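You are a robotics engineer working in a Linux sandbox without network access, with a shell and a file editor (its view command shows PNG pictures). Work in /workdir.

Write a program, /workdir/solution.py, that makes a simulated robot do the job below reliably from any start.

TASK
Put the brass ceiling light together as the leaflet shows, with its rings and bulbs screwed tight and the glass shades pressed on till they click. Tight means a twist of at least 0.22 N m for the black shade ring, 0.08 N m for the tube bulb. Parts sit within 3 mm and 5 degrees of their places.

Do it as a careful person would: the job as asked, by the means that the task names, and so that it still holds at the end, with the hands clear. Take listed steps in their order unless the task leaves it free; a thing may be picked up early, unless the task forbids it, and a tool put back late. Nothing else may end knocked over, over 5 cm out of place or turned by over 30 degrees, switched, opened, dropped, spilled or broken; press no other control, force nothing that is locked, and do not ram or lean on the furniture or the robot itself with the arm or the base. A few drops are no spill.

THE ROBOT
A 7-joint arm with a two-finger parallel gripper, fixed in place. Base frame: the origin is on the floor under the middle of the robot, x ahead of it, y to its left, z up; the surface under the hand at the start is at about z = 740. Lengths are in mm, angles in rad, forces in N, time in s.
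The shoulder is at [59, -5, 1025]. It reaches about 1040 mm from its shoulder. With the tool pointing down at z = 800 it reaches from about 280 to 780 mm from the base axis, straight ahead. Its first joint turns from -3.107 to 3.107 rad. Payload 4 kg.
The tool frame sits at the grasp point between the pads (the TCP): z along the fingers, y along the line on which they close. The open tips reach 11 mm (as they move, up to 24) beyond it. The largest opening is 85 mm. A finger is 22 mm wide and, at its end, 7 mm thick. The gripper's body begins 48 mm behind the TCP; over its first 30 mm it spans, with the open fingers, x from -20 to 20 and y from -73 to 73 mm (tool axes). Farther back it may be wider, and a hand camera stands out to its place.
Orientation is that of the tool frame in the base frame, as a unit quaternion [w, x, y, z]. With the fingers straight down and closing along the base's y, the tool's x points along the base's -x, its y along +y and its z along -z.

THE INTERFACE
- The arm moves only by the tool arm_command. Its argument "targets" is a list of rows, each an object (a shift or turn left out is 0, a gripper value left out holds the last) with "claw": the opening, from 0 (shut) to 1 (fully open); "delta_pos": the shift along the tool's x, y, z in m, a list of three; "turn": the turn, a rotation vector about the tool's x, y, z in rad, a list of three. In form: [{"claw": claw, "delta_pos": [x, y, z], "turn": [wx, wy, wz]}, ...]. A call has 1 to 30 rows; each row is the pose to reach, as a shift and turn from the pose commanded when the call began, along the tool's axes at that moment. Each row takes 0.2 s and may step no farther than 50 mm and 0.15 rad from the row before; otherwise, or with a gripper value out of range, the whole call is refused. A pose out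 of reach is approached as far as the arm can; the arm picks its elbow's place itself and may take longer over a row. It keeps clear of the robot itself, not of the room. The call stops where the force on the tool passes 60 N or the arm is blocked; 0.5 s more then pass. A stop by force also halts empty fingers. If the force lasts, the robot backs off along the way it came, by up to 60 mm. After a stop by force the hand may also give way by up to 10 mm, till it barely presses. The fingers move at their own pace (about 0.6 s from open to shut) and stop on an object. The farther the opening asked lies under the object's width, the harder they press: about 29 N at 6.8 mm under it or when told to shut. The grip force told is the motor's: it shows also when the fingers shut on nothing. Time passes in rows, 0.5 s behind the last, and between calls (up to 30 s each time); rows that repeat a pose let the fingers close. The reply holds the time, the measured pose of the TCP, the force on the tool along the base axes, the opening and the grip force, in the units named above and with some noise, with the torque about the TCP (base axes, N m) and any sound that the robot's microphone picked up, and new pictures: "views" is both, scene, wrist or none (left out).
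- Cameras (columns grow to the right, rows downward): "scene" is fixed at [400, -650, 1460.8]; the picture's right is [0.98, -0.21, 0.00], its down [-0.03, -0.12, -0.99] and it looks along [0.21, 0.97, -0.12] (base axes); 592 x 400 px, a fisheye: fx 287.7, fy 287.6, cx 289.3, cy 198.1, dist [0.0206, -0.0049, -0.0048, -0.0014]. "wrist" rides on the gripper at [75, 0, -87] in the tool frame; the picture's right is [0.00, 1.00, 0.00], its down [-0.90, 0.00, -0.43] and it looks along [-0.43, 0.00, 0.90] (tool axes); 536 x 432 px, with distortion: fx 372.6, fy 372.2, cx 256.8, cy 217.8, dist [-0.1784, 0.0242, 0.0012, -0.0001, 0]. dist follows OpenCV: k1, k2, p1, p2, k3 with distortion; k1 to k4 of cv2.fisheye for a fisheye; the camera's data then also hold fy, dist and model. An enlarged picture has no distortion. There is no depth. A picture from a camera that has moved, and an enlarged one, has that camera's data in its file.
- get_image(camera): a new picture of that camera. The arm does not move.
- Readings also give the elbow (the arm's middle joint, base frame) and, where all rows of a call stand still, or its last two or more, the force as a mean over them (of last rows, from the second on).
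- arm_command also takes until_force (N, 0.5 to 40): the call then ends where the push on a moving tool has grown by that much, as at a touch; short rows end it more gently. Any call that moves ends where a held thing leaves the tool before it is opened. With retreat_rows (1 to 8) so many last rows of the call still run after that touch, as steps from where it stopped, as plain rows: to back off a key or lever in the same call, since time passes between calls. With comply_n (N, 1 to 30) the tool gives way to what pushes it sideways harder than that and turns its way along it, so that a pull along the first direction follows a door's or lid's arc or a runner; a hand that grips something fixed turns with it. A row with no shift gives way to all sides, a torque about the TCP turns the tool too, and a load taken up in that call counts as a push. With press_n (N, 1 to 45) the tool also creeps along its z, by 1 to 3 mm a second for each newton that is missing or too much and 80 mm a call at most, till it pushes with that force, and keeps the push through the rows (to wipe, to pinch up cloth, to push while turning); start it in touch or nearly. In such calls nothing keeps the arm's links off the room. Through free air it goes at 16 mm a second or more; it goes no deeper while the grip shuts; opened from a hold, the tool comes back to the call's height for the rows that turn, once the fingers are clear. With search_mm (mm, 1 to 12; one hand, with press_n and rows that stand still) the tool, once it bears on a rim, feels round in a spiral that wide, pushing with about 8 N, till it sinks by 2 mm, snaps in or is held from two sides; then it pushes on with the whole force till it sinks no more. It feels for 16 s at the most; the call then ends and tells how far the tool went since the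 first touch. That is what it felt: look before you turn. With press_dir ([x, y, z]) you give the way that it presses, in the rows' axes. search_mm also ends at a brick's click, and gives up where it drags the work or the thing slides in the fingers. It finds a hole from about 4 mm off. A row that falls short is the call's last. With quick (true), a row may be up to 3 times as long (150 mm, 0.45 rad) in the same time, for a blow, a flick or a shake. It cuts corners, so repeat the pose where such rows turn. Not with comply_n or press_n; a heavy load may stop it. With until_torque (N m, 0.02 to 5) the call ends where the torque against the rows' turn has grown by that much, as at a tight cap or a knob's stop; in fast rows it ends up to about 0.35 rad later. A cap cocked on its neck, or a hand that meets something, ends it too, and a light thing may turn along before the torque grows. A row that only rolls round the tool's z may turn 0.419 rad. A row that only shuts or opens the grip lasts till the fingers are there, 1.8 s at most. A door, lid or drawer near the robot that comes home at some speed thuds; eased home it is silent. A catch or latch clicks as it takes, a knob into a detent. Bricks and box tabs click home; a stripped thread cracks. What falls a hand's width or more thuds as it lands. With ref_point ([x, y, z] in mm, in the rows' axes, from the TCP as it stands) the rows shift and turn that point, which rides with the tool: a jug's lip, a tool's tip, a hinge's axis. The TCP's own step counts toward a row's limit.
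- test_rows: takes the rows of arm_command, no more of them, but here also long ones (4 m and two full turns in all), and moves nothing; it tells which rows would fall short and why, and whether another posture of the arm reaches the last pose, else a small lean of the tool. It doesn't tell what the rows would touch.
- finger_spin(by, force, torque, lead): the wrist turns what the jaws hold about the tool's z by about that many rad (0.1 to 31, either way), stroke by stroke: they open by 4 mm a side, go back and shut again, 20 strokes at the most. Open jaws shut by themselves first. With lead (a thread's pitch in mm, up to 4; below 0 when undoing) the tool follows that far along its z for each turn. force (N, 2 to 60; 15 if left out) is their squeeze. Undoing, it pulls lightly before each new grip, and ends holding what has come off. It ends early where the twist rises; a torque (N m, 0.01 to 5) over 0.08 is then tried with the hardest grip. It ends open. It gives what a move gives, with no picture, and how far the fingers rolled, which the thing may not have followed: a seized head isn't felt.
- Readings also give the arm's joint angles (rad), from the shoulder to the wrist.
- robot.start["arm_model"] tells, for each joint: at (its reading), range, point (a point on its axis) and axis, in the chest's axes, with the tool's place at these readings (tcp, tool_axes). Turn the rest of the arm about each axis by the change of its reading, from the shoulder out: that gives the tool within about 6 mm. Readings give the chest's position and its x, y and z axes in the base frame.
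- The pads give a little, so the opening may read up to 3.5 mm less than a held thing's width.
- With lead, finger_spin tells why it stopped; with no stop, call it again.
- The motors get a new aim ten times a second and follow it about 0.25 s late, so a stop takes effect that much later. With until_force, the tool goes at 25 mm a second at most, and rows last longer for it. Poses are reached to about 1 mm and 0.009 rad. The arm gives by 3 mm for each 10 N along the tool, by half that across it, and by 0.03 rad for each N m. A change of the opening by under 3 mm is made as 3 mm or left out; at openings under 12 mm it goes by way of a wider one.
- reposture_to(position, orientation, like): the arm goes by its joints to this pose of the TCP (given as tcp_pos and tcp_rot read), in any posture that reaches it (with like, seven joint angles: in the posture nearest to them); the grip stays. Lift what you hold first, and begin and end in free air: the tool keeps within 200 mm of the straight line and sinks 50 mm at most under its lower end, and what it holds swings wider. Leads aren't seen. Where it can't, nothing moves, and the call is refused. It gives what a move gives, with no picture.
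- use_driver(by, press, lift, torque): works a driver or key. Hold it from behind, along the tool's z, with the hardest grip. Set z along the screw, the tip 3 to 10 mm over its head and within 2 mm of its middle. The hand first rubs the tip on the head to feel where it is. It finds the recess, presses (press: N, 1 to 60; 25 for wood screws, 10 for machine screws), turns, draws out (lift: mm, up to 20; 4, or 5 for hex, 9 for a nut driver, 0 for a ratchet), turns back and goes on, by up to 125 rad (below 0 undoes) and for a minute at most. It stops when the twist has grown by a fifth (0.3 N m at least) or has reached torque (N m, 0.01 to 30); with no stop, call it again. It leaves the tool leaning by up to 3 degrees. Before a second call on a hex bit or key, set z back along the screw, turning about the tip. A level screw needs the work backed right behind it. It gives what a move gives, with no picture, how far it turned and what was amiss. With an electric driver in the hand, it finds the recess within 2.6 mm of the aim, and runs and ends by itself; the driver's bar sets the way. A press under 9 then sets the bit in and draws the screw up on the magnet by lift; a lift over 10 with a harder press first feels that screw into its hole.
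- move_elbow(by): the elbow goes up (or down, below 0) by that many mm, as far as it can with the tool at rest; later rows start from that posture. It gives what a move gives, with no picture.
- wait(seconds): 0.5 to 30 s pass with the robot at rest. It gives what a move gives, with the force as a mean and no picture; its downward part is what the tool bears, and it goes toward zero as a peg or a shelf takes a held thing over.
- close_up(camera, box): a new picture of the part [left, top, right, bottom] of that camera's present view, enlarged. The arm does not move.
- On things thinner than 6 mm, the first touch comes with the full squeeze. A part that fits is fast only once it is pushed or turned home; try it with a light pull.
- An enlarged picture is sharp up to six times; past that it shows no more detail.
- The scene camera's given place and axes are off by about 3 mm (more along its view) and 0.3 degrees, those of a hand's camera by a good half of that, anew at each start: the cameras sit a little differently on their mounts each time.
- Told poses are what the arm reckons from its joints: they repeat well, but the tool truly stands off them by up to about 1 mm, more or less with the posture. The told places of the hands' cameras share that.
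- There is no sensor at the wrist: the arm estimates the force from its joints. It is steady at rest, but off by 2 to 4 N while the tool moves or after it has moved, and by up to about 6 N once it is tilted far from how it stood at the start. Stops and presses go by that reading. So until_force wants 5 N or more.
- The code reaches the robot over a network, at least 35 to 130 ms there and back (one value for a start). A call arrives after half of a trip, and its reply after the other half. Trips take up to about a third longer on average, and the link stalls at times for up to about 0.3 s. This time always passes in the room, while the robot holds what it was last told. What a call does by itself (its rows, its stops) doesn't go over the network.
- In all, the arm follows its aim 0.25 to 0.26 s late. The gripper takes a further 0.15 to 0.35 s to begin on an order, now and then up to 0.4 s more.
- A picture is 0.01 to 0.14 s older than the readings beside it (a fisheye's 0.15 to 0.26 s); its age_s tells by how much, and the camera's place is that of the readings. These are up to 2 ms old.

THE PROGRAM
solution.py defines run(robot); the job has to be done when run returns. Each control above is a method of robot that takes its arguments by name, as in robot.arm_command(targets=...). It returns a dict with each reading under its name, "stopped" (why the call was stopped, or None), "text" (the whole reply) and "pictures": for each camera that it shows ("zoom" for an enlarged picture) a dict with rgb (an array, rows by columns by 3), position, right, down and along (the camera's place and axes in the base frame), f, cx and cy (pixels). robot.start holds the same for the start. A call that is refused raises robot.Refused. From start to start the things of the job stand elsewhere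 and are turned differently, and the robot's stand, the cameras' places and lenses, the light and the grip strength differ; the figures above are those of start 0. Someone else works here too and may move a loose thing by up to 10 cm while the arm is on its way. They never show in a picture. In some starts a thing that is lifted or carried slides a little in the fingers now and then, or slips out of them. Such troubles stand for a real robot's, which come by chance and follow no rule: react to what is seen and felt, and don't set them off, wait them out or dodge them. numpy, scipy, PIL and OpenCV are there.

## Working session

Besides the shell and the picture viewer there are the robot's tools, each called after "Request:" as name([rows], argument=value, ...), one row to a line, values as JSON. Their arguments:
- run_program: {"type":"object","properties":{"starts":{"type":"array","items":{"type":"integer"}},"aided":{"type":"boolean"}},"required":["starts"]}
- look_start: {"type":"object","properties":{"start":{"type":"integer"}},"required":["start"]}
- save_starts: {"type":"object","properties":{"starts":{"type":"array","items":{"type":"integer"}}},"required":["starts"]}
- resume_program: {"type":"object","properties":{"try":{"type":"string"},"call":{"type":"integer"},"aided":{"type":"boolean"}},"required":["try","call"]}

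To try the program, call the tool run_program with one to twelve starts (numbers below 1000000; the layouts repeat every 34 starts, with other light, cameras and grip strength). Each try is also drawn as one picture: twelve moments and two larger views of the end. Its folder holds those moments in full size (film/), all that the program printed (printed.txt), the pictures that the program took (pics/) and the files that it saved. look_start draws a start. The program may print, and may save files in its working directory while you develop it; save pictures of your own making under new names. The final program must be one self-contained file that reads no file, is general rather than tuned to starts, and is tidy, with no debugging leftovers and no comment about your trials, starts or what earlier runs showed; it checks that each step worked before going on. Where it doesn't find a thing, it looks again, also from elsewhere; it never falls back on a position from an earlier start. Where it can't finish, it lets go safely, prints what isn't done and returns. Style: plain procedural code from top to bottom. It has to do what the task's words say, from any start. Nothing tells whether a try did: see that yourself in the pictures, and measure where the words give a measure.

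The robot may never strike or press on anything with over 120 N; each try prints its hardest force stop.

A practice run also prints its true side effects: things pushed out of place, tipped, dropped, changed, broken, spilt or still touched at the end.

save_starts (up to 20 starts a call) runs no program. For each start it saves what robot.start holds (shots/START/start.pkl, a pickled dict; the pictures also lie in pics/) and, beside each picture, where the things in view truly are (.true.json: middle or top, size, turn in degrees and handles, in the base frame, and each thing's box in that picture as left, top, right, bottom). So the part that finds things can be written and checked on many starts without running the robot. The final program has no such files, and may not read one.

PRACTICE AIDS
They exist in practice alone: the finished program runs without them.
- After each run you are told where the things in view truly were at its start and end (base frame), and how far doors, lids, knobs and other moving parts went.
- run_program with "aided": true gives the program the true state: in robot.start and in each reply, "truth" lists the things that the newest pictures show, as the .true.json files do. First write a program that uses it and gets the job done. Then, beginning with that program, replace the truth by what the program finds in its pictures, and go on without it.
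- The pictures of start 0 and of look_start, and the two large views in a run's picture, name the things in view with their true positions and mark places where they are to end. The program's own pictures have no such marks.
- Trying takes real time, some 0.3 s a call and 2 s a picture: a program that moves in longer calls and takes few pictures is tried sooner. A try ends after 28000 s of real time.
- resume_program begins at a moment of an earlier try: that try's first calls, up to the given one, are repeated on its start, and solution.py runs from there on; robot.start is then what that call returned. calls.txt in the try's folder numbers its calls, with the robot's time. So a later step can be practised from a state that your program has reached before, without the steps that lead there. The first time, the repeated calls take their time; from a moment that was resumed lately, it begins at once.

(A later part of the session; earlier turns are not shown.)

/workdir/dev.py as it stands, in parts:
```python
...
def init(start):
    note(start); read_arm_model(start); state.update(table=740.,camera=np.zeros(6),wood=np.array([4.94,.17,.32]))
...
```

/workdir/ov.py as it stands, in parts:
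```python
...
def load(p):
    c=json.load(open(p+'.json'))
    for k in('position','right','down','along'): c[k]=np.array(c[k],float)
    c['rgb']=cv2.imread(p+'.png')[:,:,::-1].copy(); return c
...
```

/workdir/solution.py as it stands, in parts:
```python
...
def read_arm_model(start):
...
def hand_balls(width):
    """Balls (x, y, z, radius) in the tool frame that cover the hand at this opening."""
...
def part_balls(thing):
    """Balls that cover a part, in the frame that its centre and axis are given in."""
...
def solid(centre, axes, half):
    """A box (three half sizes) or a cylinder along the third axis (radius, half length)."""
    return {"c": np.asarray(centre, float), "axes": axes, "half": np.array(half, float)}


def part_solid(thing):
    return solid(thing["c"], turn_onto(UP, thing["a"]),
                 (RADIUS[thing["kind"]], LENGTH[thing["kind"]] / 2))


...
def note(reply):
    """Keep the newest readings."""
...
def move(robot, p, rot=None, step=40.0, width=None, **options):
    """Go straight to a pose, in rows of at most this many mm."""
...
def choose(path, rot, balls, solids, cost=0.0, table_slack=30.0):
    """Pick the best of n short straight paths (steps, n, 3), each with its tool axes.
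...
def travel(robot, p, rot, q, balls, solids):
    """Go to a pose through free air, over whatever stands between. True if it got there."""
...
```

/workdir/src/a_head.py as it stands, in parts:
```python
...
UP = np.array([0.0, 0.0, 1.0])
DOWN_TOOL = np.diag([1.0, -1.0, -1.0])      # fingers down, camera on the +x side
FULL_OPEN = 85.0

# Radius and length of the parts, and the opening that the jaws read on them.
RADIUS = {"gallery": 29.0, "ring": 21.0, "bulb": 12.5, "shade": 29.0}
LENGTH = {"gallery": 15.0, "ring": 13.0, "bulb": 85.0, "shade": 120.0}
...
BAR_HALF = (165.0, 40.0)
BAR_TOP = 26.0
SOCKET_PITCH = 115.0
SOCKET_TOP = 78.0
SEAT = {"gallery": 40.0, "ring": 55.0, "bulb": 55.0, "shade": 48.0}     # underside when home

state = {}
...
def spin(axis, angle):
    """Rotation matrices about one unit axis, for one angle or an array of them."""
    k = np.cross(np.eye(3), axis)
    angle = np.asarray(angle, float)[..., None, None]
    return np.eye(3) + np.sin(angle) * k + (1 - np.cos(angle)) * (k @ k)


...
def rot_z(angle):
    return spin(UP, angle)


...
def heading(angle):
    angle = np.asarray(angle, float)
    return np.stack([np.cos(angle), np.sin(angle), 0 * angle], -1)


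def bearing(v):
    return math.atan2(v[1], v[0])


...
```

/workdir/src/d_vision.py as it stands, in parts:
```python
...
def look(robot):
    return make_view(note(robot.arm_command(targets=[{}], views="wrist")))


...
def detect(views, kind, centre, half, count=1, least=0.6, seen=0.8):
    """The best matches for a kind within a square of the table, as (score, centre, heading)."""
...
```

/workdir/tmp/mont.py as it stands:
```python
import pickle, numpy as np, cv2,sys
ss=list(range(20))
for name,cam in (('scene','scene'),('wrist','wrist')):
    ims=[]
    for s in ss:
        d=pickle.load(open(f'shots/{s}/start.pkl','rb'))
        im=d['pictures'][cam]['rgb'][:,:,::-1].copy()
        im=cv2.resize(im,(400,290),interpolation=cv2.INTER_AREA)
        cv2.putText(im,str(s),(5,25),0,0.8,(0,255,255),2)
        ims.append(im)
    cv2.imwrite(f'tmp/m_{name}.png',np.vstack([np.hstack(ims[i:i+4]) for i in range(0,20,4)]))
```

```bash
cd /workdir && cat dev.py src/dbg.py src/dbg2.py tmp/lay.py mont.py; echo ------; cat solution.py | tail -80; ls runs
```

```text
import json,pickle,sys,glob,re,time
sys.path.insert(0,'tmp')
src=''.join(open(f).read() for f in sorted(glob.glob('src/[a-z]_*.py')))
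exec(compile(src,'all_src','exec'))
np.set_printoptions(precision=2,suppress=True,linewidth=160)
def init(start):
    note(start); read_arm_model(start); state.update(table=740.,camera=np.zeros(6),wood=np.array([4.94,.17,.32]))
def shot(s):
    d=pickle.load(open(f'shots/{s}/start.pkl','rb')); init(d); v=make_view(d); v['rgb']=d['pictures']['wrist']['rgb']; return v
MR=np.array([[0,-.9029,-.4299],[1,0,0],[0,-.4299,.9029]])
def pic(path,width=85):
    c=json.load(open(path+'.json'))
    for k in('position','right','down','along'): c[k]=np.array(c[k],float)
    c['rgb']=cv2.imread(path+'.png')[:,:,::-1].copy()
    A=np.stack([c['right'],c['down'],c['along']],1); state['rot']=Rotation.from_matrix(A@MR.T).as_matrix(); state['p']=c['position']-state['rot']@[75.8,0,-87]; state['width']=width
    v=make_view({'pictures':{'wrist':c}}); v['rgb']=c['rgb']; return v
def overlay(v,things,sc=1,covers=(),mask=None,dim=True):
    im=v['rgb'][:,:,::-1].copy()
    if dim: im[(v['open'] if mask is None else mask)<.5,2]+=40
    im=cv2.resize(im,None,fx=sc,fy=sc,interpolation=cv2.INTER_CUBIC)
    for t in things:
        P,_=visible_edges(v,t if isinstance(t,list) else [t],covers,mask)
        if len(P):
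            for u,w in (project(v,P)+.5)*sc-.5: cv2.circle(im,(round(u),round(w)),0 if sc<2 else 1,(255,0,255),-1)
    return im
def tile(ims,cols,out='tmp/a.png'):
    ims=list(ims)
    while len(ims)%cols: ims.append(ims[0]*0)
    cv2.imwrite(out,np.vstack([np.hstack(ims[i:i+cols]) for i in range(0,len(ims),cols)]))
import time
def show(tag,r):
    ex=[l for l in r['text'].split('\n') if not l.split(':')[0] in ('t','tcp_pos','tcp_rot','contact_force','moment','grip_width','grasp_force','joint angles','elbow','chest position','chest axes',"joints allow a turn about the tool's z of") and not l.startswith('stopped')]
    print(f"{tag:8s} t={r['t']:.0f} p={r['tcp_pos']} F={r['contact_force']} w={r['grip_width']} g={r['grasp_force']} stop={(r['stopped'] or '')[:60]} {ex}")
    return r
def truth(r,name): return [(t['centre'],t['yaw'],t['tilt']) for t in r.get('truth',[]) if name in t['name']]
def goq(robot,p,R):
    p=np.array(p,float); q,m=postures(p[None],R[None]); q,m=q[0],m[0]
    k=np.argmin(np.abs(q-state['q']).max(1)*.2-np.minimum(m,.3)*10+np.abs(q[:,2]))
    r=reposture(robot,p,R,q[k]); print('  want',np.round(q[k],2),round(m[k],2),'got',np.round(state['q'],2), np.round(forward(state['q'])[0]-state['p'],1)); return r
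def bar_solids(c,yaw):
    u=heading(yaw); return [solid([*c[:2],753],rot_z(yaw),(165,40,13))]+[solid([*(c+u*k*115)[:2],779],np.eye(3),(18,39)) for k in(-1,0,1)]
def place_pose(ct,at,R,target,balls,solids,rise):
    R0=turn_onto(R@at,UP)@R; rots=rot_z(np.arange(36)*np.pi/18)@R0; p=target-rots@ct
    k,q,sc=choose(np.array([p+UP*rise,p+UP*rise/2,p]),rots,balls,solids); print('place',k,np.round(q,2),sc)
    return p[k],rots[k],q
import pickle, json, numpy as np, cv2
def things(s):
    T={}
    for c in ('scene','wrist'):
        for t in json.load(open(f'shots/{s}/pics/000_{c}.true.json'))['things']:
            T[(t['name'],tuple(t['centre']))]=t
    return list(T.values())
if __name__=='__main__':
    ims=[]
    for s in list(range(36)):
        d=pickle.load(open(f'shots/{s}/start.pkl','rb'))
        im=np.full((250,330,3),255,np.uint8)
        def P(x,y): return (int(165-y/4.6),int(235-x/4.6))
        for r in (280,780): cv2.circle(im,P(0,0),int(r/4.6),(200,200,200),1)
        line=f'{s} '
        for t in things(s):
            c=np.array(t['centre'][:2]);a=np.radians(t['yaw']);u=np.array([np.cos(a),np.sin(a)]);v=np.array([-u[1],u[0]])
            sz=t['size'];col={'brass light bar':(0,140,200),'bulb rack':(200,50,0),'brass shade gallery':(0,200,255),'black shade ring':(0,0,0),'tube bulb':(0,0,255),'green glass shade':(0,160,0)}.get(t['name'],(128,128,128))
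            L,W=(sz[2],sz[0]) if t['tilt']>45 else sz[:2]
            if t['name'] in('brass shade gallery','black shade ring'): cv2.circle(im,P(*c),int(L/9.2),col,-1)
            else: cv2.polylines(im,[np.array([P(*(c+i*u*L/2+j*v*W/2)) for i,j in((1,1),(1,-1),(-1,-1),(-1,1))])],True,col,1)
            if t['name'] in('brass light bar','bulb rack','ceiling light leaflet'): line+=f" {t['name'][-5:]}{[int(x) for x in t['centre']]} {t['yaw']:.0f}"
            elif t['name'] not in ('brass shade gallery','black shade ring','tube bulb','green glass shade'): line+=' OTHER '+t['name']
            elif (t['tilt'],t['centre'][2]) not in ((0,747),(0,746),(90,752),(90,753),(90,769)): line+=f" ODD {t['name']} {t['tilt']} {t['centre'][2]}"
        cv2.circle(im,P(*d['tcp_pos'][:2]),3,(255,0,255),-1)
        cv2.putText(im,str(s),(5,20),0,0.6,(0,0,0),1); ims.append(im)
        rs=[np.hypot(*t['centre'][:2]) for t in things(s) if 'leaflet' not in t['name']]
        print(line,len(rs),'r',int(min(rs)),int(max(rs)),np.round(d['tcp_rot'],2))
    cv2.imwrite('tmp/lay.png',np.vstack([np.hstack(ims[i:i+6]) for i in range(0,36,6)]))
import sys,cv2,numpy as np
out=sys.argv[1]; cols=int(sys.argv[2]); sc=float(sys.argv[3]); fs=sys.argv[4:]
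ims=[]
for f in fs:
    im=cv2.imread(f); im=cv2.resize(im,(int(536*sc),int(432*sc)),interpolation=cv2.INTER_AREA if sc<1 else cv2.INTER_CUBIC)
    cv2.putText(im,f.split('/')[-1][:-4],(3,14),0,0.45,(0,255,255),1); ims.append(im)
while len(ims)%cols: ims.append(ims[0]*0)
cv2.imwrite(out,np.vstack([np.hstack(ims[i:i+cols]) for i in range(0,len(ims),cols)]))
------
        best = np.argmax([min(gap.min(), enough) for gap in gaps])
        if gaps[best].min() < min(enough, 5.0):
            return False
        if (all(follow(robot, corner) for corner in routes[best][1:-1])
                and follow(robot, q, (p, rot))):
            return True
    return False


# ---------------------------------------------------------------- grasps

def lying(thing):
    return abs(thing["a"][2]) < 0.6


def tip_overlap(rot, height, width, opening):
    """How far the tips may reach past a point at this height without touching the table."""
    limits = [(height - 1.5 - 11 * abs(rot[2, 0]) - (w / 2 + 7) * abs(rot[2, 1])) / -rot[2, 2]
              + tip_reach(width) - tip_reach(w) for w in (width, opening)]
    return min(limits)


def side_grasps(thing, opening, slopes, rolls):
    """Grasps across a lying tube; slope is the angle between the fingers and its axis."""
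    kind, found = thing["kind"], []
    width = 2 * RADIUS[kind]
    ends = (1, -1) if kind == "shade" else (1,)
    for end, slope, roll, flip in itertools.product(ends, slopes, rolls, (1, -1)):
        axis = end * thing["a"]
        below = spin(axis, math.radians(roll)) @ -UP
        cos, sin = math.cos(math.radians(slope)), math.sin(math.radians(slope))
        z, y = below * sin - axis * cos, flip * np.cross(axis, below)
        rot = np.stack([np.cross(y, z), y, z], 1)
        overlap = min(tip_overlap(rot, RADIUS[kind], width, opening), 16.0)
        if overlap < 2.5:
            continue
        if slope > 90:
            station = 8.0 if kind == "bulb" else -60 + min(45.0, 22 / -cos)
        else:
            station = 13.0 if kind == "bulb" else 60 - min(45.0, 22 / max(cos, 0.01))
        p = thing["c"] + station * axis - z * (tip_reach(width) - overlap)
        cost = abs(slope - 60) / 60 + abs(roll) / 12 + 2 / overlap
        found.append({"p": p, "rot": rot, "a": axis, "cost": cost})
    return found
import time
def show(tag,r):
    ex=[l for l in r['text'].split('\n') if not l.split(':')[0] in ('t','tcp_pos','tcp_rot','contact_force','moment','grip_width','grasp_force','joint angles','elbow','chest position','chest axes',"joints allow a turn about the tool's z of") and not l.startswith('stopped')]
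    print(f"{tag:8s} t={r['t']:.0f} p={r['tcp_pos']} F={r['contact_force']} w={r['grip_width']} g={r['grasp_force']} stop={(r['stopped'] or '')[:60]} {ex}")
    return r
def truth(r,name): return [(t['centre'],t['yaw'],t['tilt']) for t in r.get('truth',[]) if name in t['name']]
def goq(robot,p,R):
    p=np.array(p,float); q,m=postures(p[None],R[None]); q,m=q[0],m[0]
    k=np.argmin(np.abs(q-state['q']).max(1)*.2-np.minimum(m,.3)*10+np.abs(q[:,2]))
    r=reposture(robot,p,R,q[k]); print('  want',np.round(q[k],2),round(m[k],2),'got',np.round(state['q'],2), np.round(forward(state['q'])[0]-state['p'],1)); return r
def bar_solids(c,yaw):
    u=heading(yaw); return [solid([*c[:2],753],rot_z(yaw),(165,40,13))]+[solid([*(c+u*k*115)[:2],779],np.eye(3),(18,39)) for k in(-1,0,1)]
def place_pose(ct,at,R,target,balls,solids,rise):
    R0=turn_onto(R@at,UP)@R; rots=rot_z(np.arange(36)*np.pi/18)@R0; p=target-rots@ct
    k,q,sc=choose(np.array([p+UP*rise,p+UP*rise/2,p]),rots,balls,solids); print('place',k,np.round(q,2),sc)
    return p[k],rots[k],q
def run(robot):
    note(robot.start); read_arm_model(robot.start); state['table']=740
    S=np.array([585,-44.2,818.]); R=state['rot']
    sol=bar_solids(np.array([585,70.5,0]),np.pi/2)+[solid([899,44,873],np.eye(3),(96,210,133))]
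    show('start',robot.start)
    for n in (10,15,20,25,30):
        r=show('press%d'%n,note(robot.arm_command(targets=[{}]*6,press_n=n,press_dir=(state['rot'].T@-UP).tolist())))
    show('open',set_jaws(robot,80))
    r=show('back',move(robot,state['p']-R[:,2]*70,R,views='wrist')); print(truth(r,'glass'))
    move(robot,state['p']+[0,0,100],R)
    p=S+[0,0,180]; R=rot_z(0)@DOWN_TOOL
    k,q,sc=choose(np.array([[p],[p]]),R[None],hand_balls(80),sol)
    print(travel(robot,p,R,q,hand_balls(80),sol+[solid(S,np.eye(3),(30,100))]))
    move(robot,S+[0,0,125],R)
    show('down',move(robot,S+[0,0,78],R,step=10,until_force=8))
    show('grip',set_jaws(robot,0))
    for n in (10,20,30,40,45):
        r=show('press%d'%n,note(robot.arm_command(targets=[{}]*6,press_n=n)))
    show('open',set_jaws(robot,80))
    r=show('back',move(robot,state['p']+UP*70,R,views='wrist')); print(truth(r,'glass'))
002_start1
004_start2
005_start2
006_start2
007_start2
008_start12
008_start3
009_start2
010_start2
011_start2
012_start2
013_start2
014_start2
015_start2
```

View /workdir/start0/pics/000_scene.png

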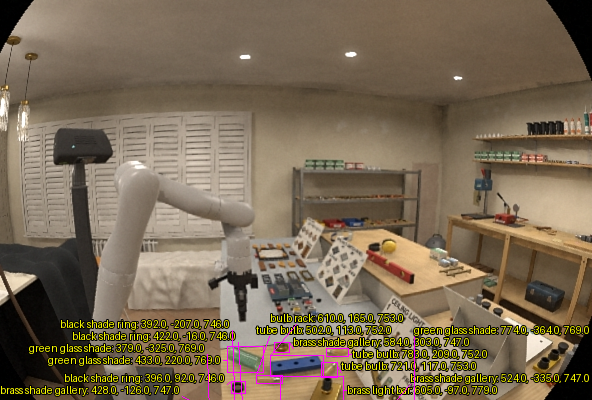

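View /workdir/start0/pics/000_wrist.png

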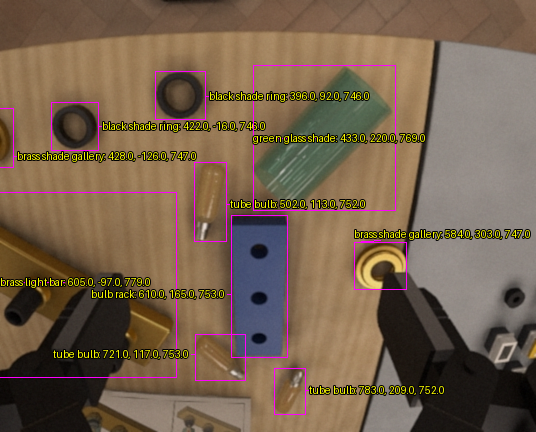

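```bash
cd /workdir && python3 tmp/lay.py | head -40; ls runs/*/pics | head -120
```

```text
0  t bar[605, -97, 779] 57  rack[610, 165, 753] -90 14 r 406 855 [0. 0. 1. 0.]
1  t bar[563, 150, 779] -90  rack[610, 365, 753] -90 14 r 437 811 [0. 0. 1. 0.]
2  t bar[585, 70, 779] -90 aflet[899, 44, 873] -90  rack[610, 315, 753] -90 14 r 374 844 [ 0.  0.  1. -0.]
3  t bar[635, 70, 779] -90 13 r 478 782 [0. 0. 1. 0.]
4  t bar[419, 345, 779] -47  rack[279, 513, 753] -45 aflet[628, 518, 873] -45 14 r 328 728 [0. 0. 1. 0.]
5  t bar[635, -30, 779] -90 13 r 504 879 [0. 0. 1. 0.]
6  t bar[585, -30, 779] -90 13 r 383 817 [ 0.  0.  1. -0.]
7  t bar[506, 251, 779] -45 13 r 384 768 [ 0. -0.  1.  0.]
8  t bar[585, -30, 779] -90 13 r 381 796 [0. 0. 1. 0.]
9  t bar[638, -90, 779] -95 13 r 373 819 [0. 0. 1. 0.]
10  t bar[553, -55, 779] -101  rack[610, 165, 753] -90 aflet[884, -111, 873] -96 14 r 403 727 [ 0. -0.  1.  0.]
11  t bar[529, 103, 779] -88 13 r 361 784 [0. 0. 1. 0.]
12  t bar[635, 70, 779] -90 aflet[951, -2, 873] -98 13 r 460 820 [ 0. -0.  1.  0.]
13  t bar[628, 150, 779] 87  rack[660, 365, 753] -90 14 r 483 797 [0. 0. 1. 0.]
14  t bar[563, -18, 779] -82  rack[610, 215, 753] -90 OTHER cable grommet 15 r 374 859 [0. 0. 1. 0.]
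15  t bar[667, 54, 779] -84 13 r 382 744 [0. 0. 1. 0.]
16  t bar[500, 67, 779] -90 ODD tube bulb 91 753.0  rack[560, 315, 753] -90 14 r 341 797 [0. 0. 1. 0.]
17  t bar[523, 28, 779] -90 aflet[806, 71, 873] -92 13 r 372 736 [0. 0. 1. 0.]
18  t bar[535, 120, 779] -90 aflet[834, 183, 873] -94  rack[560, 365, 753] -90 14 r 380 740 [0. 0. 1. 0.]
19  t bar[505, 205, 779] -95  rack[560, 465, 753] -90 14 r 382 913 [0. 0. 1. 0.]
20  t bar[635, 120, 779] -90 13 r 464 844 [0. 0. 1. 0.]
21  t bar[585, -30, 779] -90  rack[610, 215, 753] -90 14 r 414 871 [0. 0. 1. 0.]
22  t bar[574, 16, 779] 95 13 r 420 874 [0. 0. 1. 0.]
23  t bar[516, 109, 779] -85 13 r 422 821 [0. 0. 1. 0.]
24  t bar[571, 9, 779] -92  rack[610, 265, 753] -90 14 r 398 741 [0. 0. 1. 0.]
25  t bar[587, -36, 779] 71 aflet[844, -106, 873] -87  rack[560, 215, 753] -90 14 r 322 821 [0. 0. 1. 0.]
26  t bar[509, -57, 779] -93  rack[560, 215, 753] -90 14 r 373 760 [0. 0. 1. 0.]
27  t bar[578, -54, 779] -85  rack[610, 165, 753] -90 14 r 417 863 [0. 0. 1. 0.]
28  t bar[514, 305, 779] -44  rack[350, 513, 753] -45 14 r 398 800 [0. 0. 1. 0.]
29  t bar[515, 44, 779] -89  rack[560, 315, 753] -90 14 r 318 663 [0. 0. 1. 0.]
30  t bar[588, -80, 779] 108 ODD green glass shade 0 800.0  rack[560, 165, 753] -90 14 r 330 781 [-0.  0.  1.  0.]
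31  t bar[365, 568, 779] -177 13 r 411 898 [ 0. -0.  1.  0.]
32  t bar[635, 120, 779] -90  rack[660, 365, 753] -90 14 r 468 843 [0. 0. 1. 0.]
33  t bar[535, 320, 779] -90 aflet[807, 402, 873] -91  rack[560, 565, 753] -90 14 r 415 922 [0. 0. 1. 0.]
34  t bar[605, -97, 779] 57 13 r 406 855 [ 0.  0.  1. -0.]
35  t bar[563, 150, 779] -90 13 r 437 811 [ 0. -0.  1.  0.]
runs/002_start1/pics:
000_scene.json
000_scene.png
000_wrist.json
000_wrist.png

runs/004_start2/pics:
000_scene.json
000_scene.png
000_wrist.json
000_wrist.png
001_wrist.json
001_wrist.png
002_wrist.json
002_wrist.png
003_wrist.json
003_wrist.png
006_wrist.json
006_wrist.png
007_zoom.json
007_zoom.png
008_zoom.json
008_zoom.png
009_zoom.json
009_zoom.png
010_zoom.json
010_zoom.png

runs/005_start2/pics:
000_scene.json
000_scene.png
000_wrist.json
000_wrist.png
003_zoom.json
003_zoom.png
004_zoom.json
004_zoom.png
005_zoom.json
005_zoom.png
008_wrist.json
008_wrist.png
009_zoom.json
009_zoom.png
013_wrist.json
013_wrist.png
014_zoom.json
014_zoom.png
017_wrist.json
017_wrist.png
018_zoom.json
018_zoom.png
021_wrist.json
021_wrist.png
022_zoom.json
022_zoom.png
024_wrist.json
024_wrist.png
025_zoom.json
025_zoom.png
027_wrist.json
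027_wrist.png
028_zoom.json
028_zoom.png
031_wrist.json
031_wrist.png
032_zoom.json
032_zoom.png

runs/006_start2/pics:
000_scene.json
000_scene.png
000_wrist.json
000_wrist.png
006_wrist.json
006_wrist.png
009_wrist.json
009_wrist.png
010_wrist.json
010_wrist.png
013_wrist.json
013_wrist.png
019_wrist.json
019_wrist.png
022_wrist.json
022_wrist.png
023_wrist.json
023_wrist.png

runs/007_start2/pics:
024_wrist.json
024_wrist.png
028_wrist.json
028_wrist.png
031_wrist.json
031_wrist.png
032_wrist.json
032_wrist.png

runs/008_start12/pics:
000_scene.json
000_scene.png
000_wrist.json
000_wrist.png
003_zoom.json
003_zoom.png
007_zoom.json
007_zoom.png
010_zoom.json
010_zoom.png

runs/008_start3/pics:
000_scene.json
000_scene.png
000_wrist.json
000_wrist.png
003_zoom.json
003_zoom.png
007_zoom.json
007_zoom.png
010_zoom.json
```

View /workdir/tmp/lay.png

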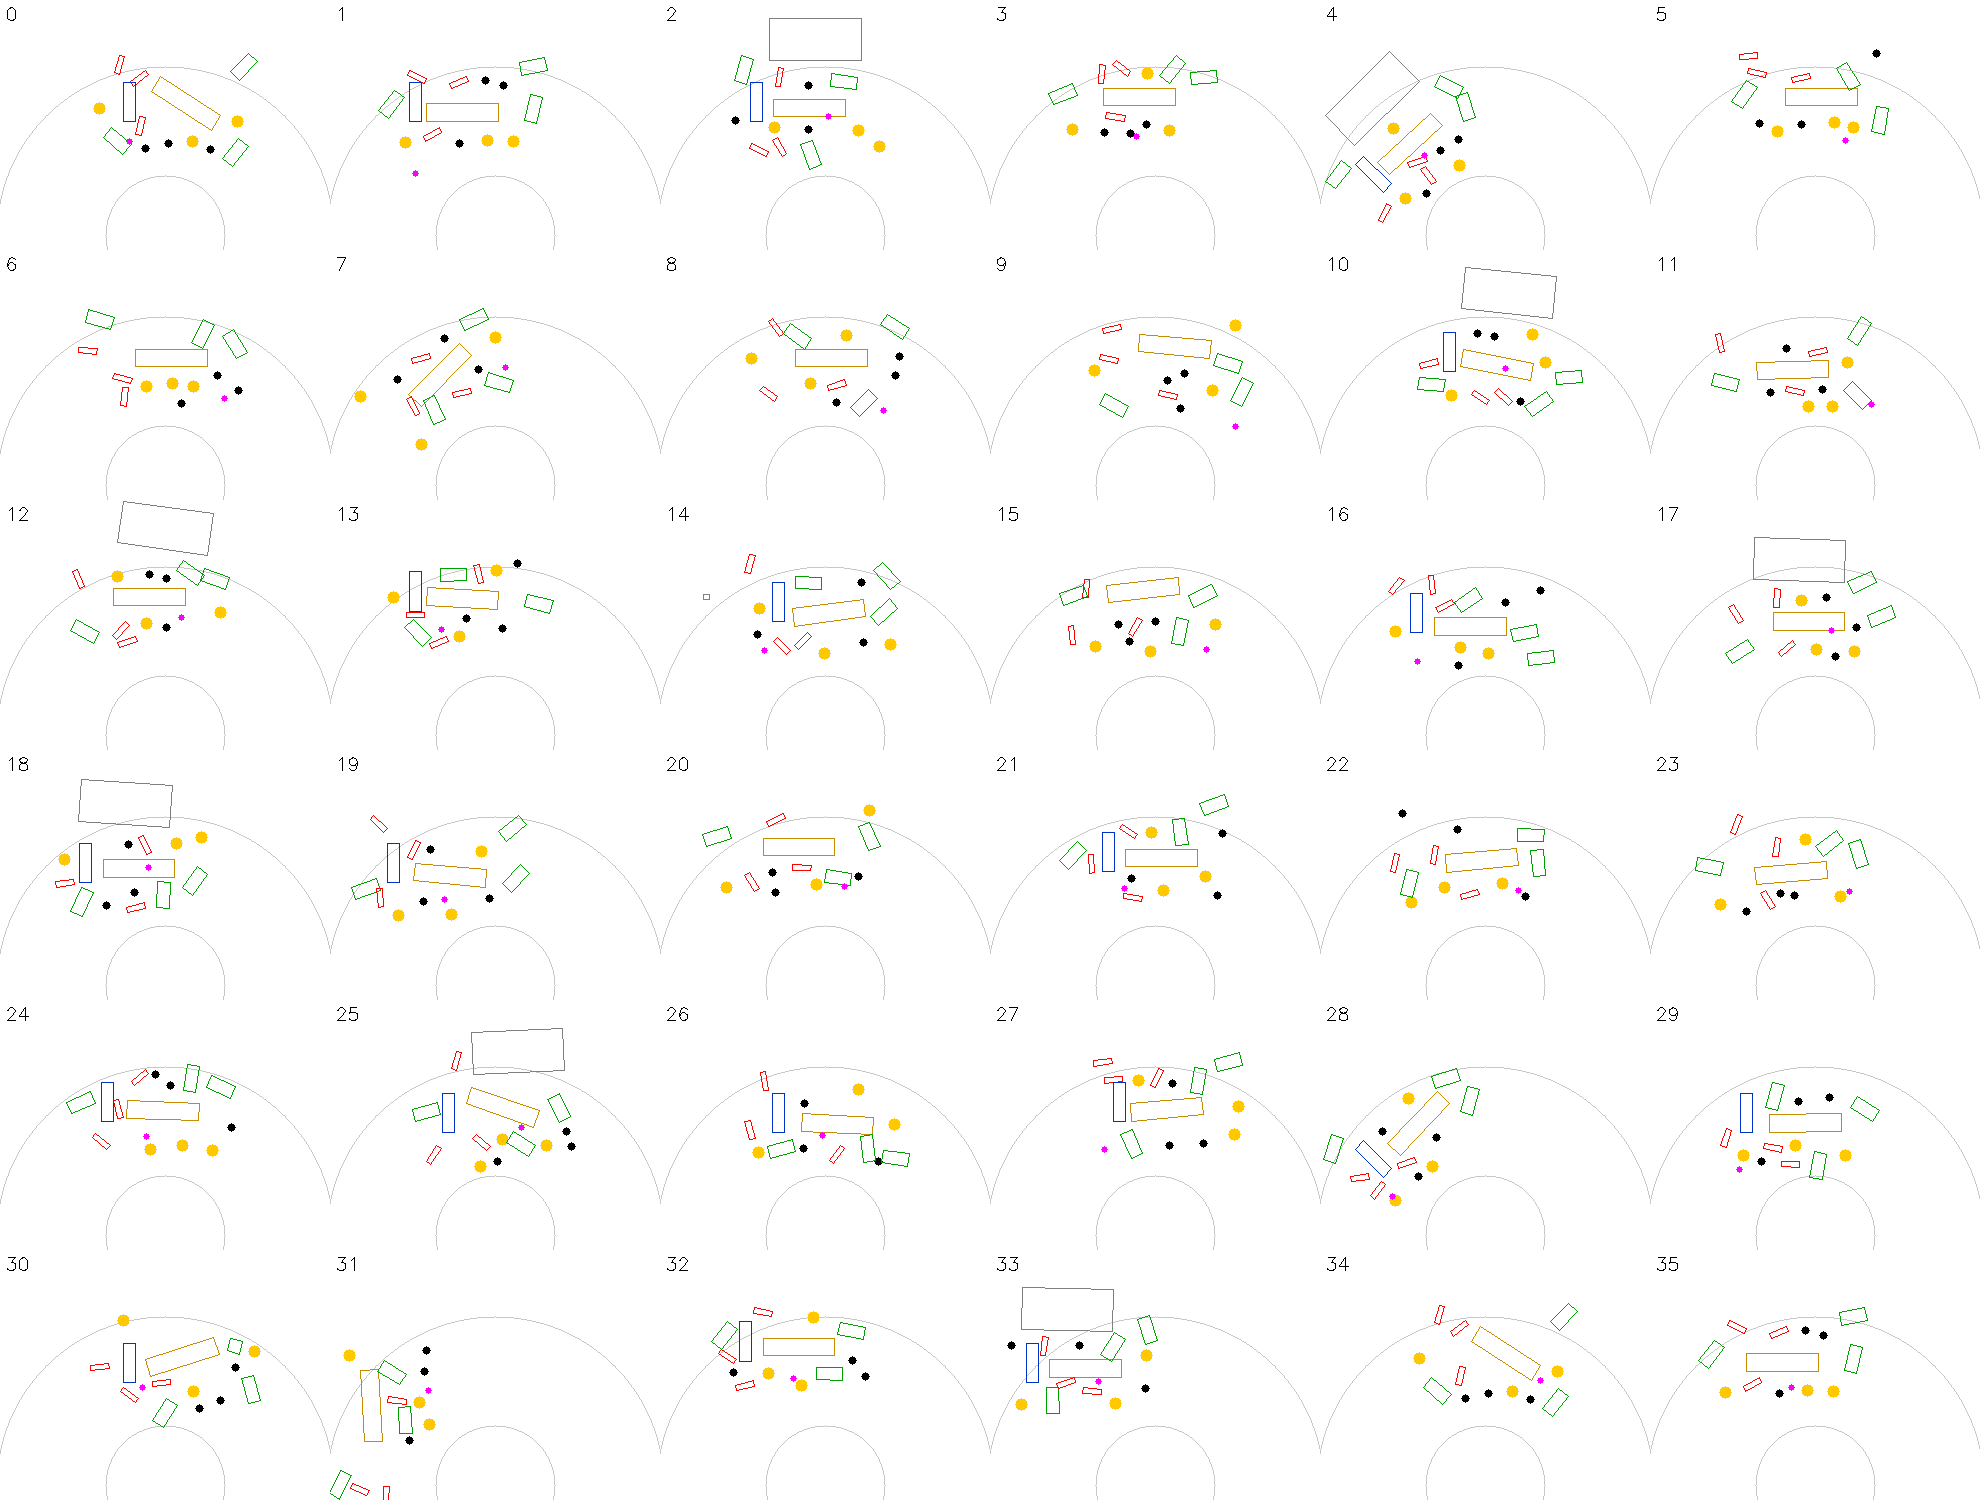

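```bash
cd /workdir && python3 - <<'E'
exec(open('dev.py').read())
A=[]
for s in range(78):
    d=pickle.load(open(f'shots/{s}/start.pkl','rb')); init(d); p=d['pictures']['wrist']
    A.append([*(state['rot'].T@(p['position']-state['p'])),*(state['rot'].T@p['along']),p['f'],p['cx'],p['cy'],*d['tcp_pos'],*state['arm']['shoulder'],*p['rgb'].shape[:2]])
A=np.array(A); print(A.min(0)); print(A.max(0))
print(d.keys()); print(d['text']); print(state['arm'])
print(json.load(open('shots/2/pics/000_wrist.true.json'))['things'][:2])
E
cat runs/013_start2/calls.txt | tail -22
```

```text
[  73.8    -1.2   -87.1    -0.43   -0.      0.9   372.6   256.8   217.8    90.4  -371.7   988.3    59.7    -0.2  1024.5   432.    536.  ]
[  76.5     1.3   -86.25   -0.43    0.      0.9   372.6   256.8   217.8   543.4   450.5  1098.1    60.2     0.3  1025.    432.    536.  ]
dict_keys(['stopped', 'text', 't', 'tcp_pos', 'tcp_rot', 'contact_force', 'moment', 'grip_width', 'grasp_force', 'joint angles', 'elbow', 'chest position', 'chest axes', 'pictures', 'arm_model'])
t: 0.0
tcp_pos: [428.9, 28.5, 1058.4]
tcp_rot: [0.001, 0.002, 1.0, 0.001]
contact_force: [0.0, 0.0, 0.0]
moment: [0.0, 0.0, 0.0]
grip_width: 85.1
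grasp_force: 0.0
joint angles: [2.189, -0.689, 1.384, 1.681, 0.675, 1.602, 2.306]
elbow: [220.8, -208.0, 1354.0]
chest position: [-0.1, 0.1, 1024.8]
chest axes: [[1.0, 0.0, 0.0], [0.0, 1.0, 0.0], [0.0, 0.0, 1.0]]
{'at': array([ 2.19, -0.69,  1.38,  1.68,  0.67,  1.6 ,  2.31]), 'range': array([[-3.05,  3.05],
       [-2.2 ,  2.2 ],
       [-3.05,  3.05],
       [ 0.03,  2.53],
       [-3.05,  3.05],
       [-2.04,  2.04],
       [-3.05,  3.05]]), 'point': array([[  59.9,    0.1,  896.4],
       [  64.3,    3.2, 1024.8],
       [ 147. , -102.1, 1187.2],
       [ 220.7, -207.9, 1353.5],
       [ 357.3,  -50.7, 1364.5],
       [ 428.5,   27.6, 1368. ],
       [ 428.6,   28.1, 1200.5]]), 'axis': array([[ 0.  ,  0.  ,  1.  ],
       [-0.82, -0.58,  0.  ],
       [-0.37,  0.52, -0.77],
       [-0.59,  0.51,  0.62],
       [-0.67, -0.74, -0.03],
       [-0.74,  0.67,  0.  ],
       [-0.  , -0.  ,  1.  ]]), 'slides': array([0., 0., 0., 0., 0., 0., 0.]), 'tcp': array([ 428.8,   28.5, 1058.5]), 'tool_axes': array([[-1.,  0., -0.],
       [ 0.,  1.,  0.],
       [ 0.,  0., -1.]]), 'shoulder': array([  59.9,    0.1, 1024.8]), 'upper': np.float64(420.72155000000004), 'fore': np.float64(314.33357), 'hand': np.float64(309.50255)}
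[{'name': 'brass light bar', 'centre': [585.0, 70.0, 779.0], 'size': [330.0, 80.0, 78.0], 'yaw': -90.0, 'tilt': 0, 'foot_top_z': [740.0, 818.0], 'box': [168, 135, 510, 219]}, {'name': 'brass shade gallery', 'centre': [405.0, -251.0, 747.0], 'size': [58.0, 58.0, 15.0], 'yaw': -156.0, 'tilt': 0, 'foot_top_z': [740.0, 755.0], 'box': [-31, -20, 36, 38]}]
53 286.5 s reposture_to
54 292.2 s reposture_to
55 294.0 s reposture_to
56 295.5 s arm_command
57 298.9 s arm_command
58 300.8 s arm_command
59 302.2 s arm_command
60 304.1 s reposture_to
61 306.7 s reposture_to
62 309.2 s reposture_to
63 310.9 s reposture_to
64 311.6 s arm_command
65 315.4 s arm_command
66 318.5 s arm_command
67 319.6 s arm_command
68 321.4 s arm_command
69 323.3 s arm_command
70 324.4 s reposture_to
71 326.8 s reposture_to
72 329.2 s reposture_to
73 330.4 s reposture_to
74 330.5 s get_image
```

```bash
cd /workdir && cat > src/e_scene.py <<'E'


# ---------------------------------------------------------------- what is known of the table

def socket(index):
    bar = state["bar"]
    top = bar["c"] + (index - 1) * SOCKET_PITCH * heading(bar["yaw"]) + SOCKET_TOP * UP
    return {"kind": "socket", "c": top, "a": UP}


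def on_socket(index, kind, underside):
    rise = underside + LENGTH[kind] / 2 - SOCKET_TOP
    return {"kind": kind, "c": socket(index)["c"] + rise * UP, "a": UP}


def stack(index):
    """A socket and the parts that are on it."""
    return [socket(index)] + [on_socket(index, *entry) for entry in state["stacks"][index].items()]


def obstacles(without=None):
    """Solids for all that stands on the table; one tall slab as long as it hasn't been seen."""
    if "furniture" not in state:
        return [solid([0, 0, state["table"]], np.eye(3), (2000, 290))]
    bar = state["bar"]
    solids = [solid(bar["c"], rot_z(bar["yaw"]), (*BAR_HALF, BAR_TOP)), *state["furniture"]]
    for index in range(3):
        solids.append(solid(socket(index)["c"] - 39 * UP, np.eye(3), (15, 39)))
        solids += [part_solid(thing) for thing in stack(index)[1:]]
    return solids + [part_solid(thing) for thing in state["loose"] if thing is not without]


def riding_balls(width=None):
    """Balls that cover the hand and what it holds."""
    balls = hand_balls(state["width"] if width is None else width)
    return np.vstack([balls, part_balls(state["held"])]) if state["held"] else balls


# ---------------------------------------------------------------- looking

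def inspect(robot, point, reach, turn=None):
    """Look down at a point from this far, with the tool turned so from outward. None if it can't."""
    outward = bearing(point - state["arm"]["shoulder"])
    turns = np.arange(12) * math.pi / 6 if turn is None else [turn]
    leans = spin(heading(outward - math.pi / 2), np.radians([-15, 0, 10, 20, 30, 40, 50]))
    rots = (leans[:, None] @ rot_z(outward + np.array(turns)) @ DOWN_TOOL).reshape(-1, 3, 3)
    places = point - rots @ (CAMERA + reach * SIGHT)
    cost = 12 * (1 + (rots @ SIGHT)[:, 2]) - 0.1 * (rots * state["rot"]).sum((1, 2))
    balls, solids = riding_balls(), obstacles()
    best = choose(places[None], rots, balls + [0, 0, 0, 8], solids, cost)
    if best and travel(robot, places[best[0]], rots[best[0]], best[1], balls, solids):
        return look(robot)
    return None


def table_point(azimuth, radius):
    return radius * heading(azimuth) + state["table"] * UP
E
python3 - <<'E'
import re
s=open('/workdir/src/a_head.py').read()
s=s.replace('''FULL_OPEN = 85.0
''','''FULL_OPEN = 85.0
CAMERA = np.array([75.0, 0.0, -87.0])       # in the tool frame
SIGHT = np.array([-0.259, 0.0, 0.966])      # a line of sight from it that passes the fingers
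''').replace('"bulb": 55.0, "shade": 48.0}','"bulb": 58.5, "shade": 48.5}')
open('/workdir/src/a_head.py','w').write(s)
E
cat > src/dbgw.py <<'E'


# ======== dev wrapper
import pickle as _pk, time as _time
_log = open('log.txt', 'w')
def LOG(*a):
    print(*a, file=_log, flush=True)
np.set_printoptions(precision=2, suppress=True, linewidth=200)
_SKIP = ('t','tcp_pos','tcp_rot','contact_force','moment','grip_width','grasp_force','joint angles','elbow','chest position','chest axes',"joints allow a turn about the tool's z of", 'stopped')
class _Robot:
    def __init__(self, robot):
        self.r = robot; self.start = robot.start; self.Refused = robot.Refused; self.n = 0; self.shots = []
    def __getattr__(self, name):
        import sys
        def call(**kw):
            who = '/'.join(f.f_code.co_name for f in [sys._getframe(k) for k in range(1, 5)][::-1] if f.f_code.co_name not in ('<genexpr>', 'follow', 'reposture', 'run', '_run'))
            try:
                r = getattr(self.r, name)(**kw)
            except self.r.Refused as e:
                self.n += 1
                LOG(f'{self.n:4d} {who} REFUSED {name} {str(e)[:150]}'); raise
            self.n += 1
            ex = [l[:160] for l in r['text'].split('\n') if l.split(':')[0] not in _SKIP and not l.startswith(('picture', 'wrist', 'truth'))]
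            opts = {k: v for k, v in kw.items() if k not in ('targets', 'position', 'orientation', 'like', 'press_dir')}
            LOG(f"{self.n:4d} {who} t={r['t']:.0f} p={r['tcp_pos']} F={r['contact_force']} w={r['grip_width']} {opts or ''} {'STOP ' + r['stopped'][:90] if r['stopped'] else ''} {ex or ''}")
            if 'wrist' in r.get('pictures', {}):
                pic = dict(r['pictures']['wrist']); pic['rgb'] = cv2.imencode('.png', pic['rgb'])[1]
                rec = {k: v for k, v in r.items() if k not in ('pictures', 'text')}
                rec.update(pic=pic, n=self.n, who=who, state={k: v for k, v in state.items()})
                with open('shots.pkl', 'ab') as f: _pk.dump(rec, f)
            return r
        return call
_run = run
def run(robot):
    t0 = _time.process_time()
    _run(_Robot(robot))
    LOG('cpu', _time.process_time() - t0)
E
cat > tmp/main1.py <<'E'


def run(robot):
    note(robot.start)
    read_arm_model(robot.start)
    state.update(table=740.0, camera=np.zeros(6), wood=np.array([4.94, 0.17, 0.32]), held=None,
                 loose=[], stacks=[{}, {}, {}])
    first = bearing(state["p"])
    move(robot, state["p"] + UP * max(1100 - state["p"][2], 0))
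    views = []
    for offset in (0, 0.6, -0.6, 1.2, -1.2):
        point = table_point(first + offset, 620)
        views += filter(None, [inspect(robot, point, 540, 0)])
        found = detect(views, "bar", point, 330)
        if found:
            break
    print(offset, found)
    centre, yaw = found[0][1:]
    az = bearing(centre)
    for offset, radius in ((-0.6, 520), (-0.6, 820), (0, 820), (0.6, 820), (0.6, 520), (0, 520)):
        v = inspect(robot, table_point(az + offset, radius), 470, 0)
        if v is None: print('no view', offset, radius)
    state["bar"] = {"c": centre - 20 * UP, "yaw": yaw}
    for turn in (0, 1.57, 3.14, -1.57):
        v = inspect(robot, socket(1)["c"], 330, turn)
        if v is None: print('no view', turn)
E
cat > build.sh <<'E'
#!/bin/bash
# usage: build.sh [main.py] ; dev build with the logging wrapper
cd /workdir
cat src/[a-y]_*.py ${1:-src/z_main.py} src/dbgw.py > solution.py
python3 -c "import ast;ast.parse(open('solution.py').read())"
E
chmod +x build.sh; ./build.sh tmp/main1.py; wc -l solution.py
```

```text
754 solution.py
```

Request:
run_program(starts=[0,1,4,31], aided=true)

```text
start 0: the program crashed; ended at 1 s after 1 calls; force stops 0; side effects: none; picture: runs/018_start0/film.png
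truly, at the start (base frame, mm): brass light bar middle [605.0, -97.0, 779.0], turned 57.0 degrees; brass shade gallery middle [524.0, -335.0, 747.0], turned -99.0 degrees; brass shade gallery middle [428.0, -126.0, 747.0], turned 96.0 degrees; brass shade gallery middle [584.0, 303.0, 747.0], turned 107.0 degrees; black shade ring middle [422.0, -16.0, 746.0], turned -119.0 degrees; tube bulb middle [502.0, 113.0, 752.0], turned -13.0 degrees; green glass shade middle [433.0, 220.0, 769.0], turned -131.0 degrees; black shade ring middle [396.0, 92.0, 746.0], turned -129.0 degrees; tube bulb middle [721.0, 117.0, 753.0], turned -52.0 degrees; green glass shade middle [379.0, -325.0, 769.0], turned -39.0 degrees; black shade ring middle [392.0, -207.0, 746.0], turned -127.0 degrees; tube bulb middle [783.0, 209.0, 752.0], turned 164.0 degrees; green glass shade middle [774.0, -364.0, 769.0], turned -45.0 degrees; bulb rack middle [610.0, 165.0, 753.0], turned -90.0 degrees
truly, at the end (base frame, mm): brass light bar middle [605.0, -97.0, 779.0], turned 57.0 degrees; brass shade gallery middle [524.0, -335.0, 747.0], turned -99.0 degrees; brass shade gallery middle [428.0, -126.0, 747.0], turned 96.0 degrees; brass shade gallery middle [584.0, 303.0, 747.0], turned 107.0 degrees; black shade ring middle [422.0, -16.0, 746.0], turned -119.0 degrees; tube bulb middle [502.0, 113.0, 752.0], turned -13.0 degrees; green glass shade middle [433.0, 220.0, 769.0], turned -131.0 degrees; black shade ring middle [396.0, 92.0, 746.0], turned -129.0 degrees; tube bulb middle [721.0, 117.0, 753.0], turned -52.0 degrees; green glass shade middle [379.0, -325.0, 769.0], turned -39.0 degrees; black shade ring middle [392.0, -207.0, 746.0], turned -127.0 degrees; tube bulb middle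 [783.0, 209.0, 752.0], turned 164.0 degrees; green glass shade middle [774.0, -364.0, 769.0], turned -45.0 degrees; bulb rack middle [610.0, 165.0, 753.0], turned -90.0 degrees
Traceback (most recent call last):
  File "solution.py", line 753, in run
    _run(_Robot(robot))
    ~~~~^^^^^^^^^^^^^^^
  File "solution.py", line 704, in run
    views += filter(None, [inspect(robot, point, 540, 0)])
                           ~~~~~~~^^^^^^^^^^^^^^^^^^^^^^
  File "solution.py", line 684, in inspect
    best = choose(places[None], rots, balls + [0, 0, 0, 8], solids, cost)
  File "solution.py", line 245, in choose
    steady = np.abs(np.diff(q, axis=0)).max((0, 3)) < 0.8
             ~~~~~~~~~~~~~~~~~~~~~~~~~~~~~~^^^^^^^^
ValueError: zero-size array to reduction operation maximum which has no identity

start 1: the program crashed; ended at 2 s after 1 calls; force stops 0; side effects: none; picture: runs/018_start1/film.png
truly, at the start (base frame, mm): brass light bar middle [563.0, 150.0, 779.0], turned -90.0 degrees; brass shade gallery middle [429.0, -85.0, 747.0], turned -136.0 degrees; brass shade gallery middle [436.0, 36.0, 747.0], turned 45.0 degrees; brass shade gallery middle [427.0, 413.0, 747.0], turned -107.0 degrees; black shade ring middle [420.0, 163.0, 746.0], turned -134.0 degrees; tube bulb middle [700.0, 164.0, 752.0], turned 113.0 degrees; green glass shade middle [602.0, 476.0, 769.0], turned -39.0 degrees; black shade ring middle [709.0, 42.0, 746.0], turned -59.0 degrees; tube bulb middle [463.0, 288.0, 752.0], turned -60.0 degrees; green glass shade middle [580.0, -178.0, 769.0], turned -14.0 degrees; black shade ring middle [686.0, -38.0, 746.0], turned -106.0 degrees; tube bulb middle [728.0, 359.0, 752.0], turned -116.0 degrees; green glass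 shade middle [775.0, -175.0, 769.0], turned -79.0 degrees; bulb rack middle [610.0, 365.0, 753.0], turned -90.0 degrees
truly, at the end (base frame, mm): brass light bar middle [563.0, 150.0, 779.0], turned -90.0 degrees; brass shade gallery middle [429.0, -85.0, 747.0], turned -136.0 degrees; brass shade gallery middle [436.0, 36.0, 747.0], turned 45.0 degrees; brass shade gallery middle [427.0, 413.0, 747.0], turned -107.0 degrees; black shade ring middle [420.0, 163.0, 746.0], turned -134.0 degrees; tube bulb middle [700.0, 164.0, 752.0], turned 113.0 degrees; green glass shade middle [602.0, 476.0, 769.0], turned -39.0 degrees; black shade ring middle [709.0, 42.0, 746.0], turned -59.0 degrees; tube bulb middle [463.0, 288.0, 752.0], turned -60.0 degrees; green glass shade middle [580.0, -178.0, 769.0], turned -14.0 degrees; black shade ring middle [686.0, -38.0, 746.0], turned -106.0 degrees; tube bulb middle [728.0, 359.0, 752.0], turned -116.0 degrees; green glass shade middle [775.0, -175.0, 769.0], turned -79.0 degrees
Traceback (most recent call last):
  File "solution.py", line 753, in run
    _run(_Robot(robot))
    ~~~~^^^^^^^^^^^^^^^
  File "solution.py", line 704, in run
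    views += filter(None, [inspect(robot, point, 540, 0)])
                           ~~~~~~~^^^^^^^^^^^^^^^^^^^^^^
  File "solution.py", line 684, in inspect
    best = choose(places[None], rots, balls + [0, 0, 0, 8], solids, cost)
  File "solution.py", line 245, in choose
    steady = np.abs(np.diff(q, axis=0)).max((0, 3)) < 0.8
             ~~~~~~~~~~~~~~~~~~~~~~~~~~~~~~^^^^^^^^
ValueError: zero-size array to reduction operation maximum which has no identity

start 4: the program crashed; ended at 1 s after 1 calls; force stops 0; side effects: none; picture: runs/018_start4/film.png
truly, at the start (base frame, mm): brass light bar middle [419.0, 345.0, 779.0], turned -47.0 degrees; brass shade gallery middle [320.0, 116.0, 747.0], turned -65.0 degrees; brass shade gallery middle [491.0, 419.0, 747.0], turned 85.0 degrees; brass shade gallery middle [169.0, 365.0, 747.0], turned -174.0 degrees; black shade ring middle [191.0, 267.0, 746.0], turned 125.0 degrees; tube bulb middle [337.0, 311.0, 752.0], turned -72.0 degrees; green glass shade middle [277.0, 674.0, 769.0], turned -38.0 degrees; black shade ring middle [438.0, 122.0, 746.0], turned 179.0 degrees; tube bulb middle [272.0, 260.0, 752.0], turned 36.0 degrees; green glass shade middle [590.0, 91.0, 769.0], turned 17.0 degrees; black shade ring middle [391.0, 204.0, 746.0], turned 15.0 degrees; tube bulb middle [100.0, 461.0, 752.0], turned 152.0 degrees; green glass shade middle [681.0, 165.0, 769.0], turned -119.0 degrees; bulb rack middle [279.0, 513.0, 753.0], turned -45.0 degrees; ceiling light leaflet middle [628.0, 518.0, 873.0], turned -45.0 degrees
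truly, at the end (base frame, mm): brass light bar middle [419.0, 345.0, 779.0], turned -47.0 degrees; brass shade gallery middle [320.0, 116.0, 747.0], turned -65.0 degrees; brass shade gallery middle [491.0, 419.0, 747.0], turned 85.0 degrees; brass shade gallery middle [169.0, 365.0, 747.0], turned -174.0 degrees; black shade ring middle [191.0, 267.0, 746.0], turned 125.0 degrees; tube bulb middle [337.0, 311.0, 752.0], turned -72.0 degrees; green glass shade middle [277.0, 674.0, 769.0], turned -38.0 degrees; black shade ring middle [438.0, 122.0, 746.0], turned 179.0 degrees; tube bulb middle [272.0, 260.0, 752.0], turned 36.0 degrees; green glass shade middle [590.0, 91.0, 769.0], turned 17.0 degrees; black shade ring middle [391.0, 204.0, 746.0], turned 15.0 degrees; tube bulb middle [100.0, 461.0, 752.0], turned 152.0 degrees; green glass shade middle [681.0, 165.0, 769.0], turned -119.0 degrees; bulb rack middle [279.0, 513.0, 753.0], turned -45.0 degrees; ceiling light leaflet middle [628.0, 518.0, 873.0], turned -45.0 degrees
Traceback (most recent call last):
  File "solution.py", line 753, in run
    _run(_Robot(robot))
    ~~~~^^^^^^^^^^^^^^^
  File "solution.py", line 704, in run
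    views += filter(None, [inspect(robot, point, 540, 0)])
                           ~~~~~~~^^^^^^^^^^^^^^^^^^^^^^
  File "solution.py", line 684, in inspect
    best = choose(places[None], rots, balls + [0, 0, 0, 8], solids, cost)
  File "solution.py", line 245, in choose
    steady = np.abs(np.diff(q, axis=0)).max((0, 3)) < 0.8
             ~~~~~~~~~~~~~~~~~~~~~~~~~~~~~~^^^^^^^^
ValueError: zero-size array to reduction operation maximum which has no identity

start 31: the program crashed; ended at 1 s after 1 calls; force stops 0; side effects: none; picture: runs/018_start31/film.png
truly, at the start (base frame, mm): brass light bar middle [365.0, 568.0, 779.0], turned -177.0 degrees; brass shade gallery middle [598.0, 671.0, 747.0], turned 8.0 degrees; brass shade gallery middle [380.0, 347.0, 747.0], turned 105.0 degrees; brass shade gallery middle [280.0, 302.0, 747.0], turned -49.0 degrees; black shade ring middle [205.0, 395.0, 746.0], turned 78.0 degrees; tube bulb middle [387.0, 449.0, 752.0], turned 81.0 degrees; green glass shade middle [2.0, 713.0, 769.0], turned -27.0 degrees; black shade ring middle [617.0, 317.0, 746.0], turned 45.0 degrees; tube bulb middle [-21.0, 623.0, 752.0], turned 66.0 degrees; green glass shade middle [517.0, 473.0, 769.0], turned 58.0 degrees; black shade ring middle [521.0, 324.0, 746.0], turned 170.0 degrees; tube bulb middle [-50.0, 500.0, 752.0], turned 178.0 degrees; green glass shade middle [297.0, 413.0, 769.0], turned 4.0 degrees
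truly, at the end (base frame, mm): brass light bar middle [365.0, 568.0, 779.0], turned -177.0 degrees; brass shade gallery middle [598.0, 671.0, 747.0], turned 8.0 degrees; brass shade gallery middle [380.0, 347.0, 747.0], turned 105.0 degrees; brass shade gallery middle [280.0, 302.0, 747.0], turned -49.0 degrees; black shade ring middle [205.0, 395.0, 746.0], turned 78.0 degrees; tube bulb middle [387.0, 449.0, 752.0], turned 81.0 degrees; green glass shade middle [2.0, 713.0, 769.0], turned -27.0 degrees; black shade ring middle [617.0, 317.0, 746.0], turned 45.0 degrees; tube bulb middle [-21.0, 623.0, 752.0], turned 66.0 degrees; green glass shade middle [517.0, 473.0, 769.0], turned 58.0 degrees; black shade ring middle [521.0, 324.0, 746.0], turned 170.0 degrees; tube bulb middle [-50.0, 500.0, 752.0], turned 178.0 degrees; green glass shade middle [297.0, 413.0, 769.0], turned 4.0 degrees
Traceback (most recent call last):
  File "solution.py", line 753, in run
    _run(_Robot(robot))
    ~~~~^^^^^^^^^^^^^^^
  File "solution.py", line 704, in run
    views += filter(None, [inspect(robot, point, 540, 0)])
                           ~~~~~~~^^^^^^^^^^^^^^^^^^^^^^
  File "solution.py", line 684, in inspect
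    best = choose(places[None], rots, balls + [0, 0, 0, 8], solids, cost)
  File "solution.py", line 245, in choose
    steady = np.abs(np.diff(q, axis=0)).max((0, 3)) < 0.8
             ~~~~~~~~~~~~~~~~~~~~~~~~~~~~~~^^^^^^^^
ValueError: zero-size array to reduction operation maximum which has no identity
```

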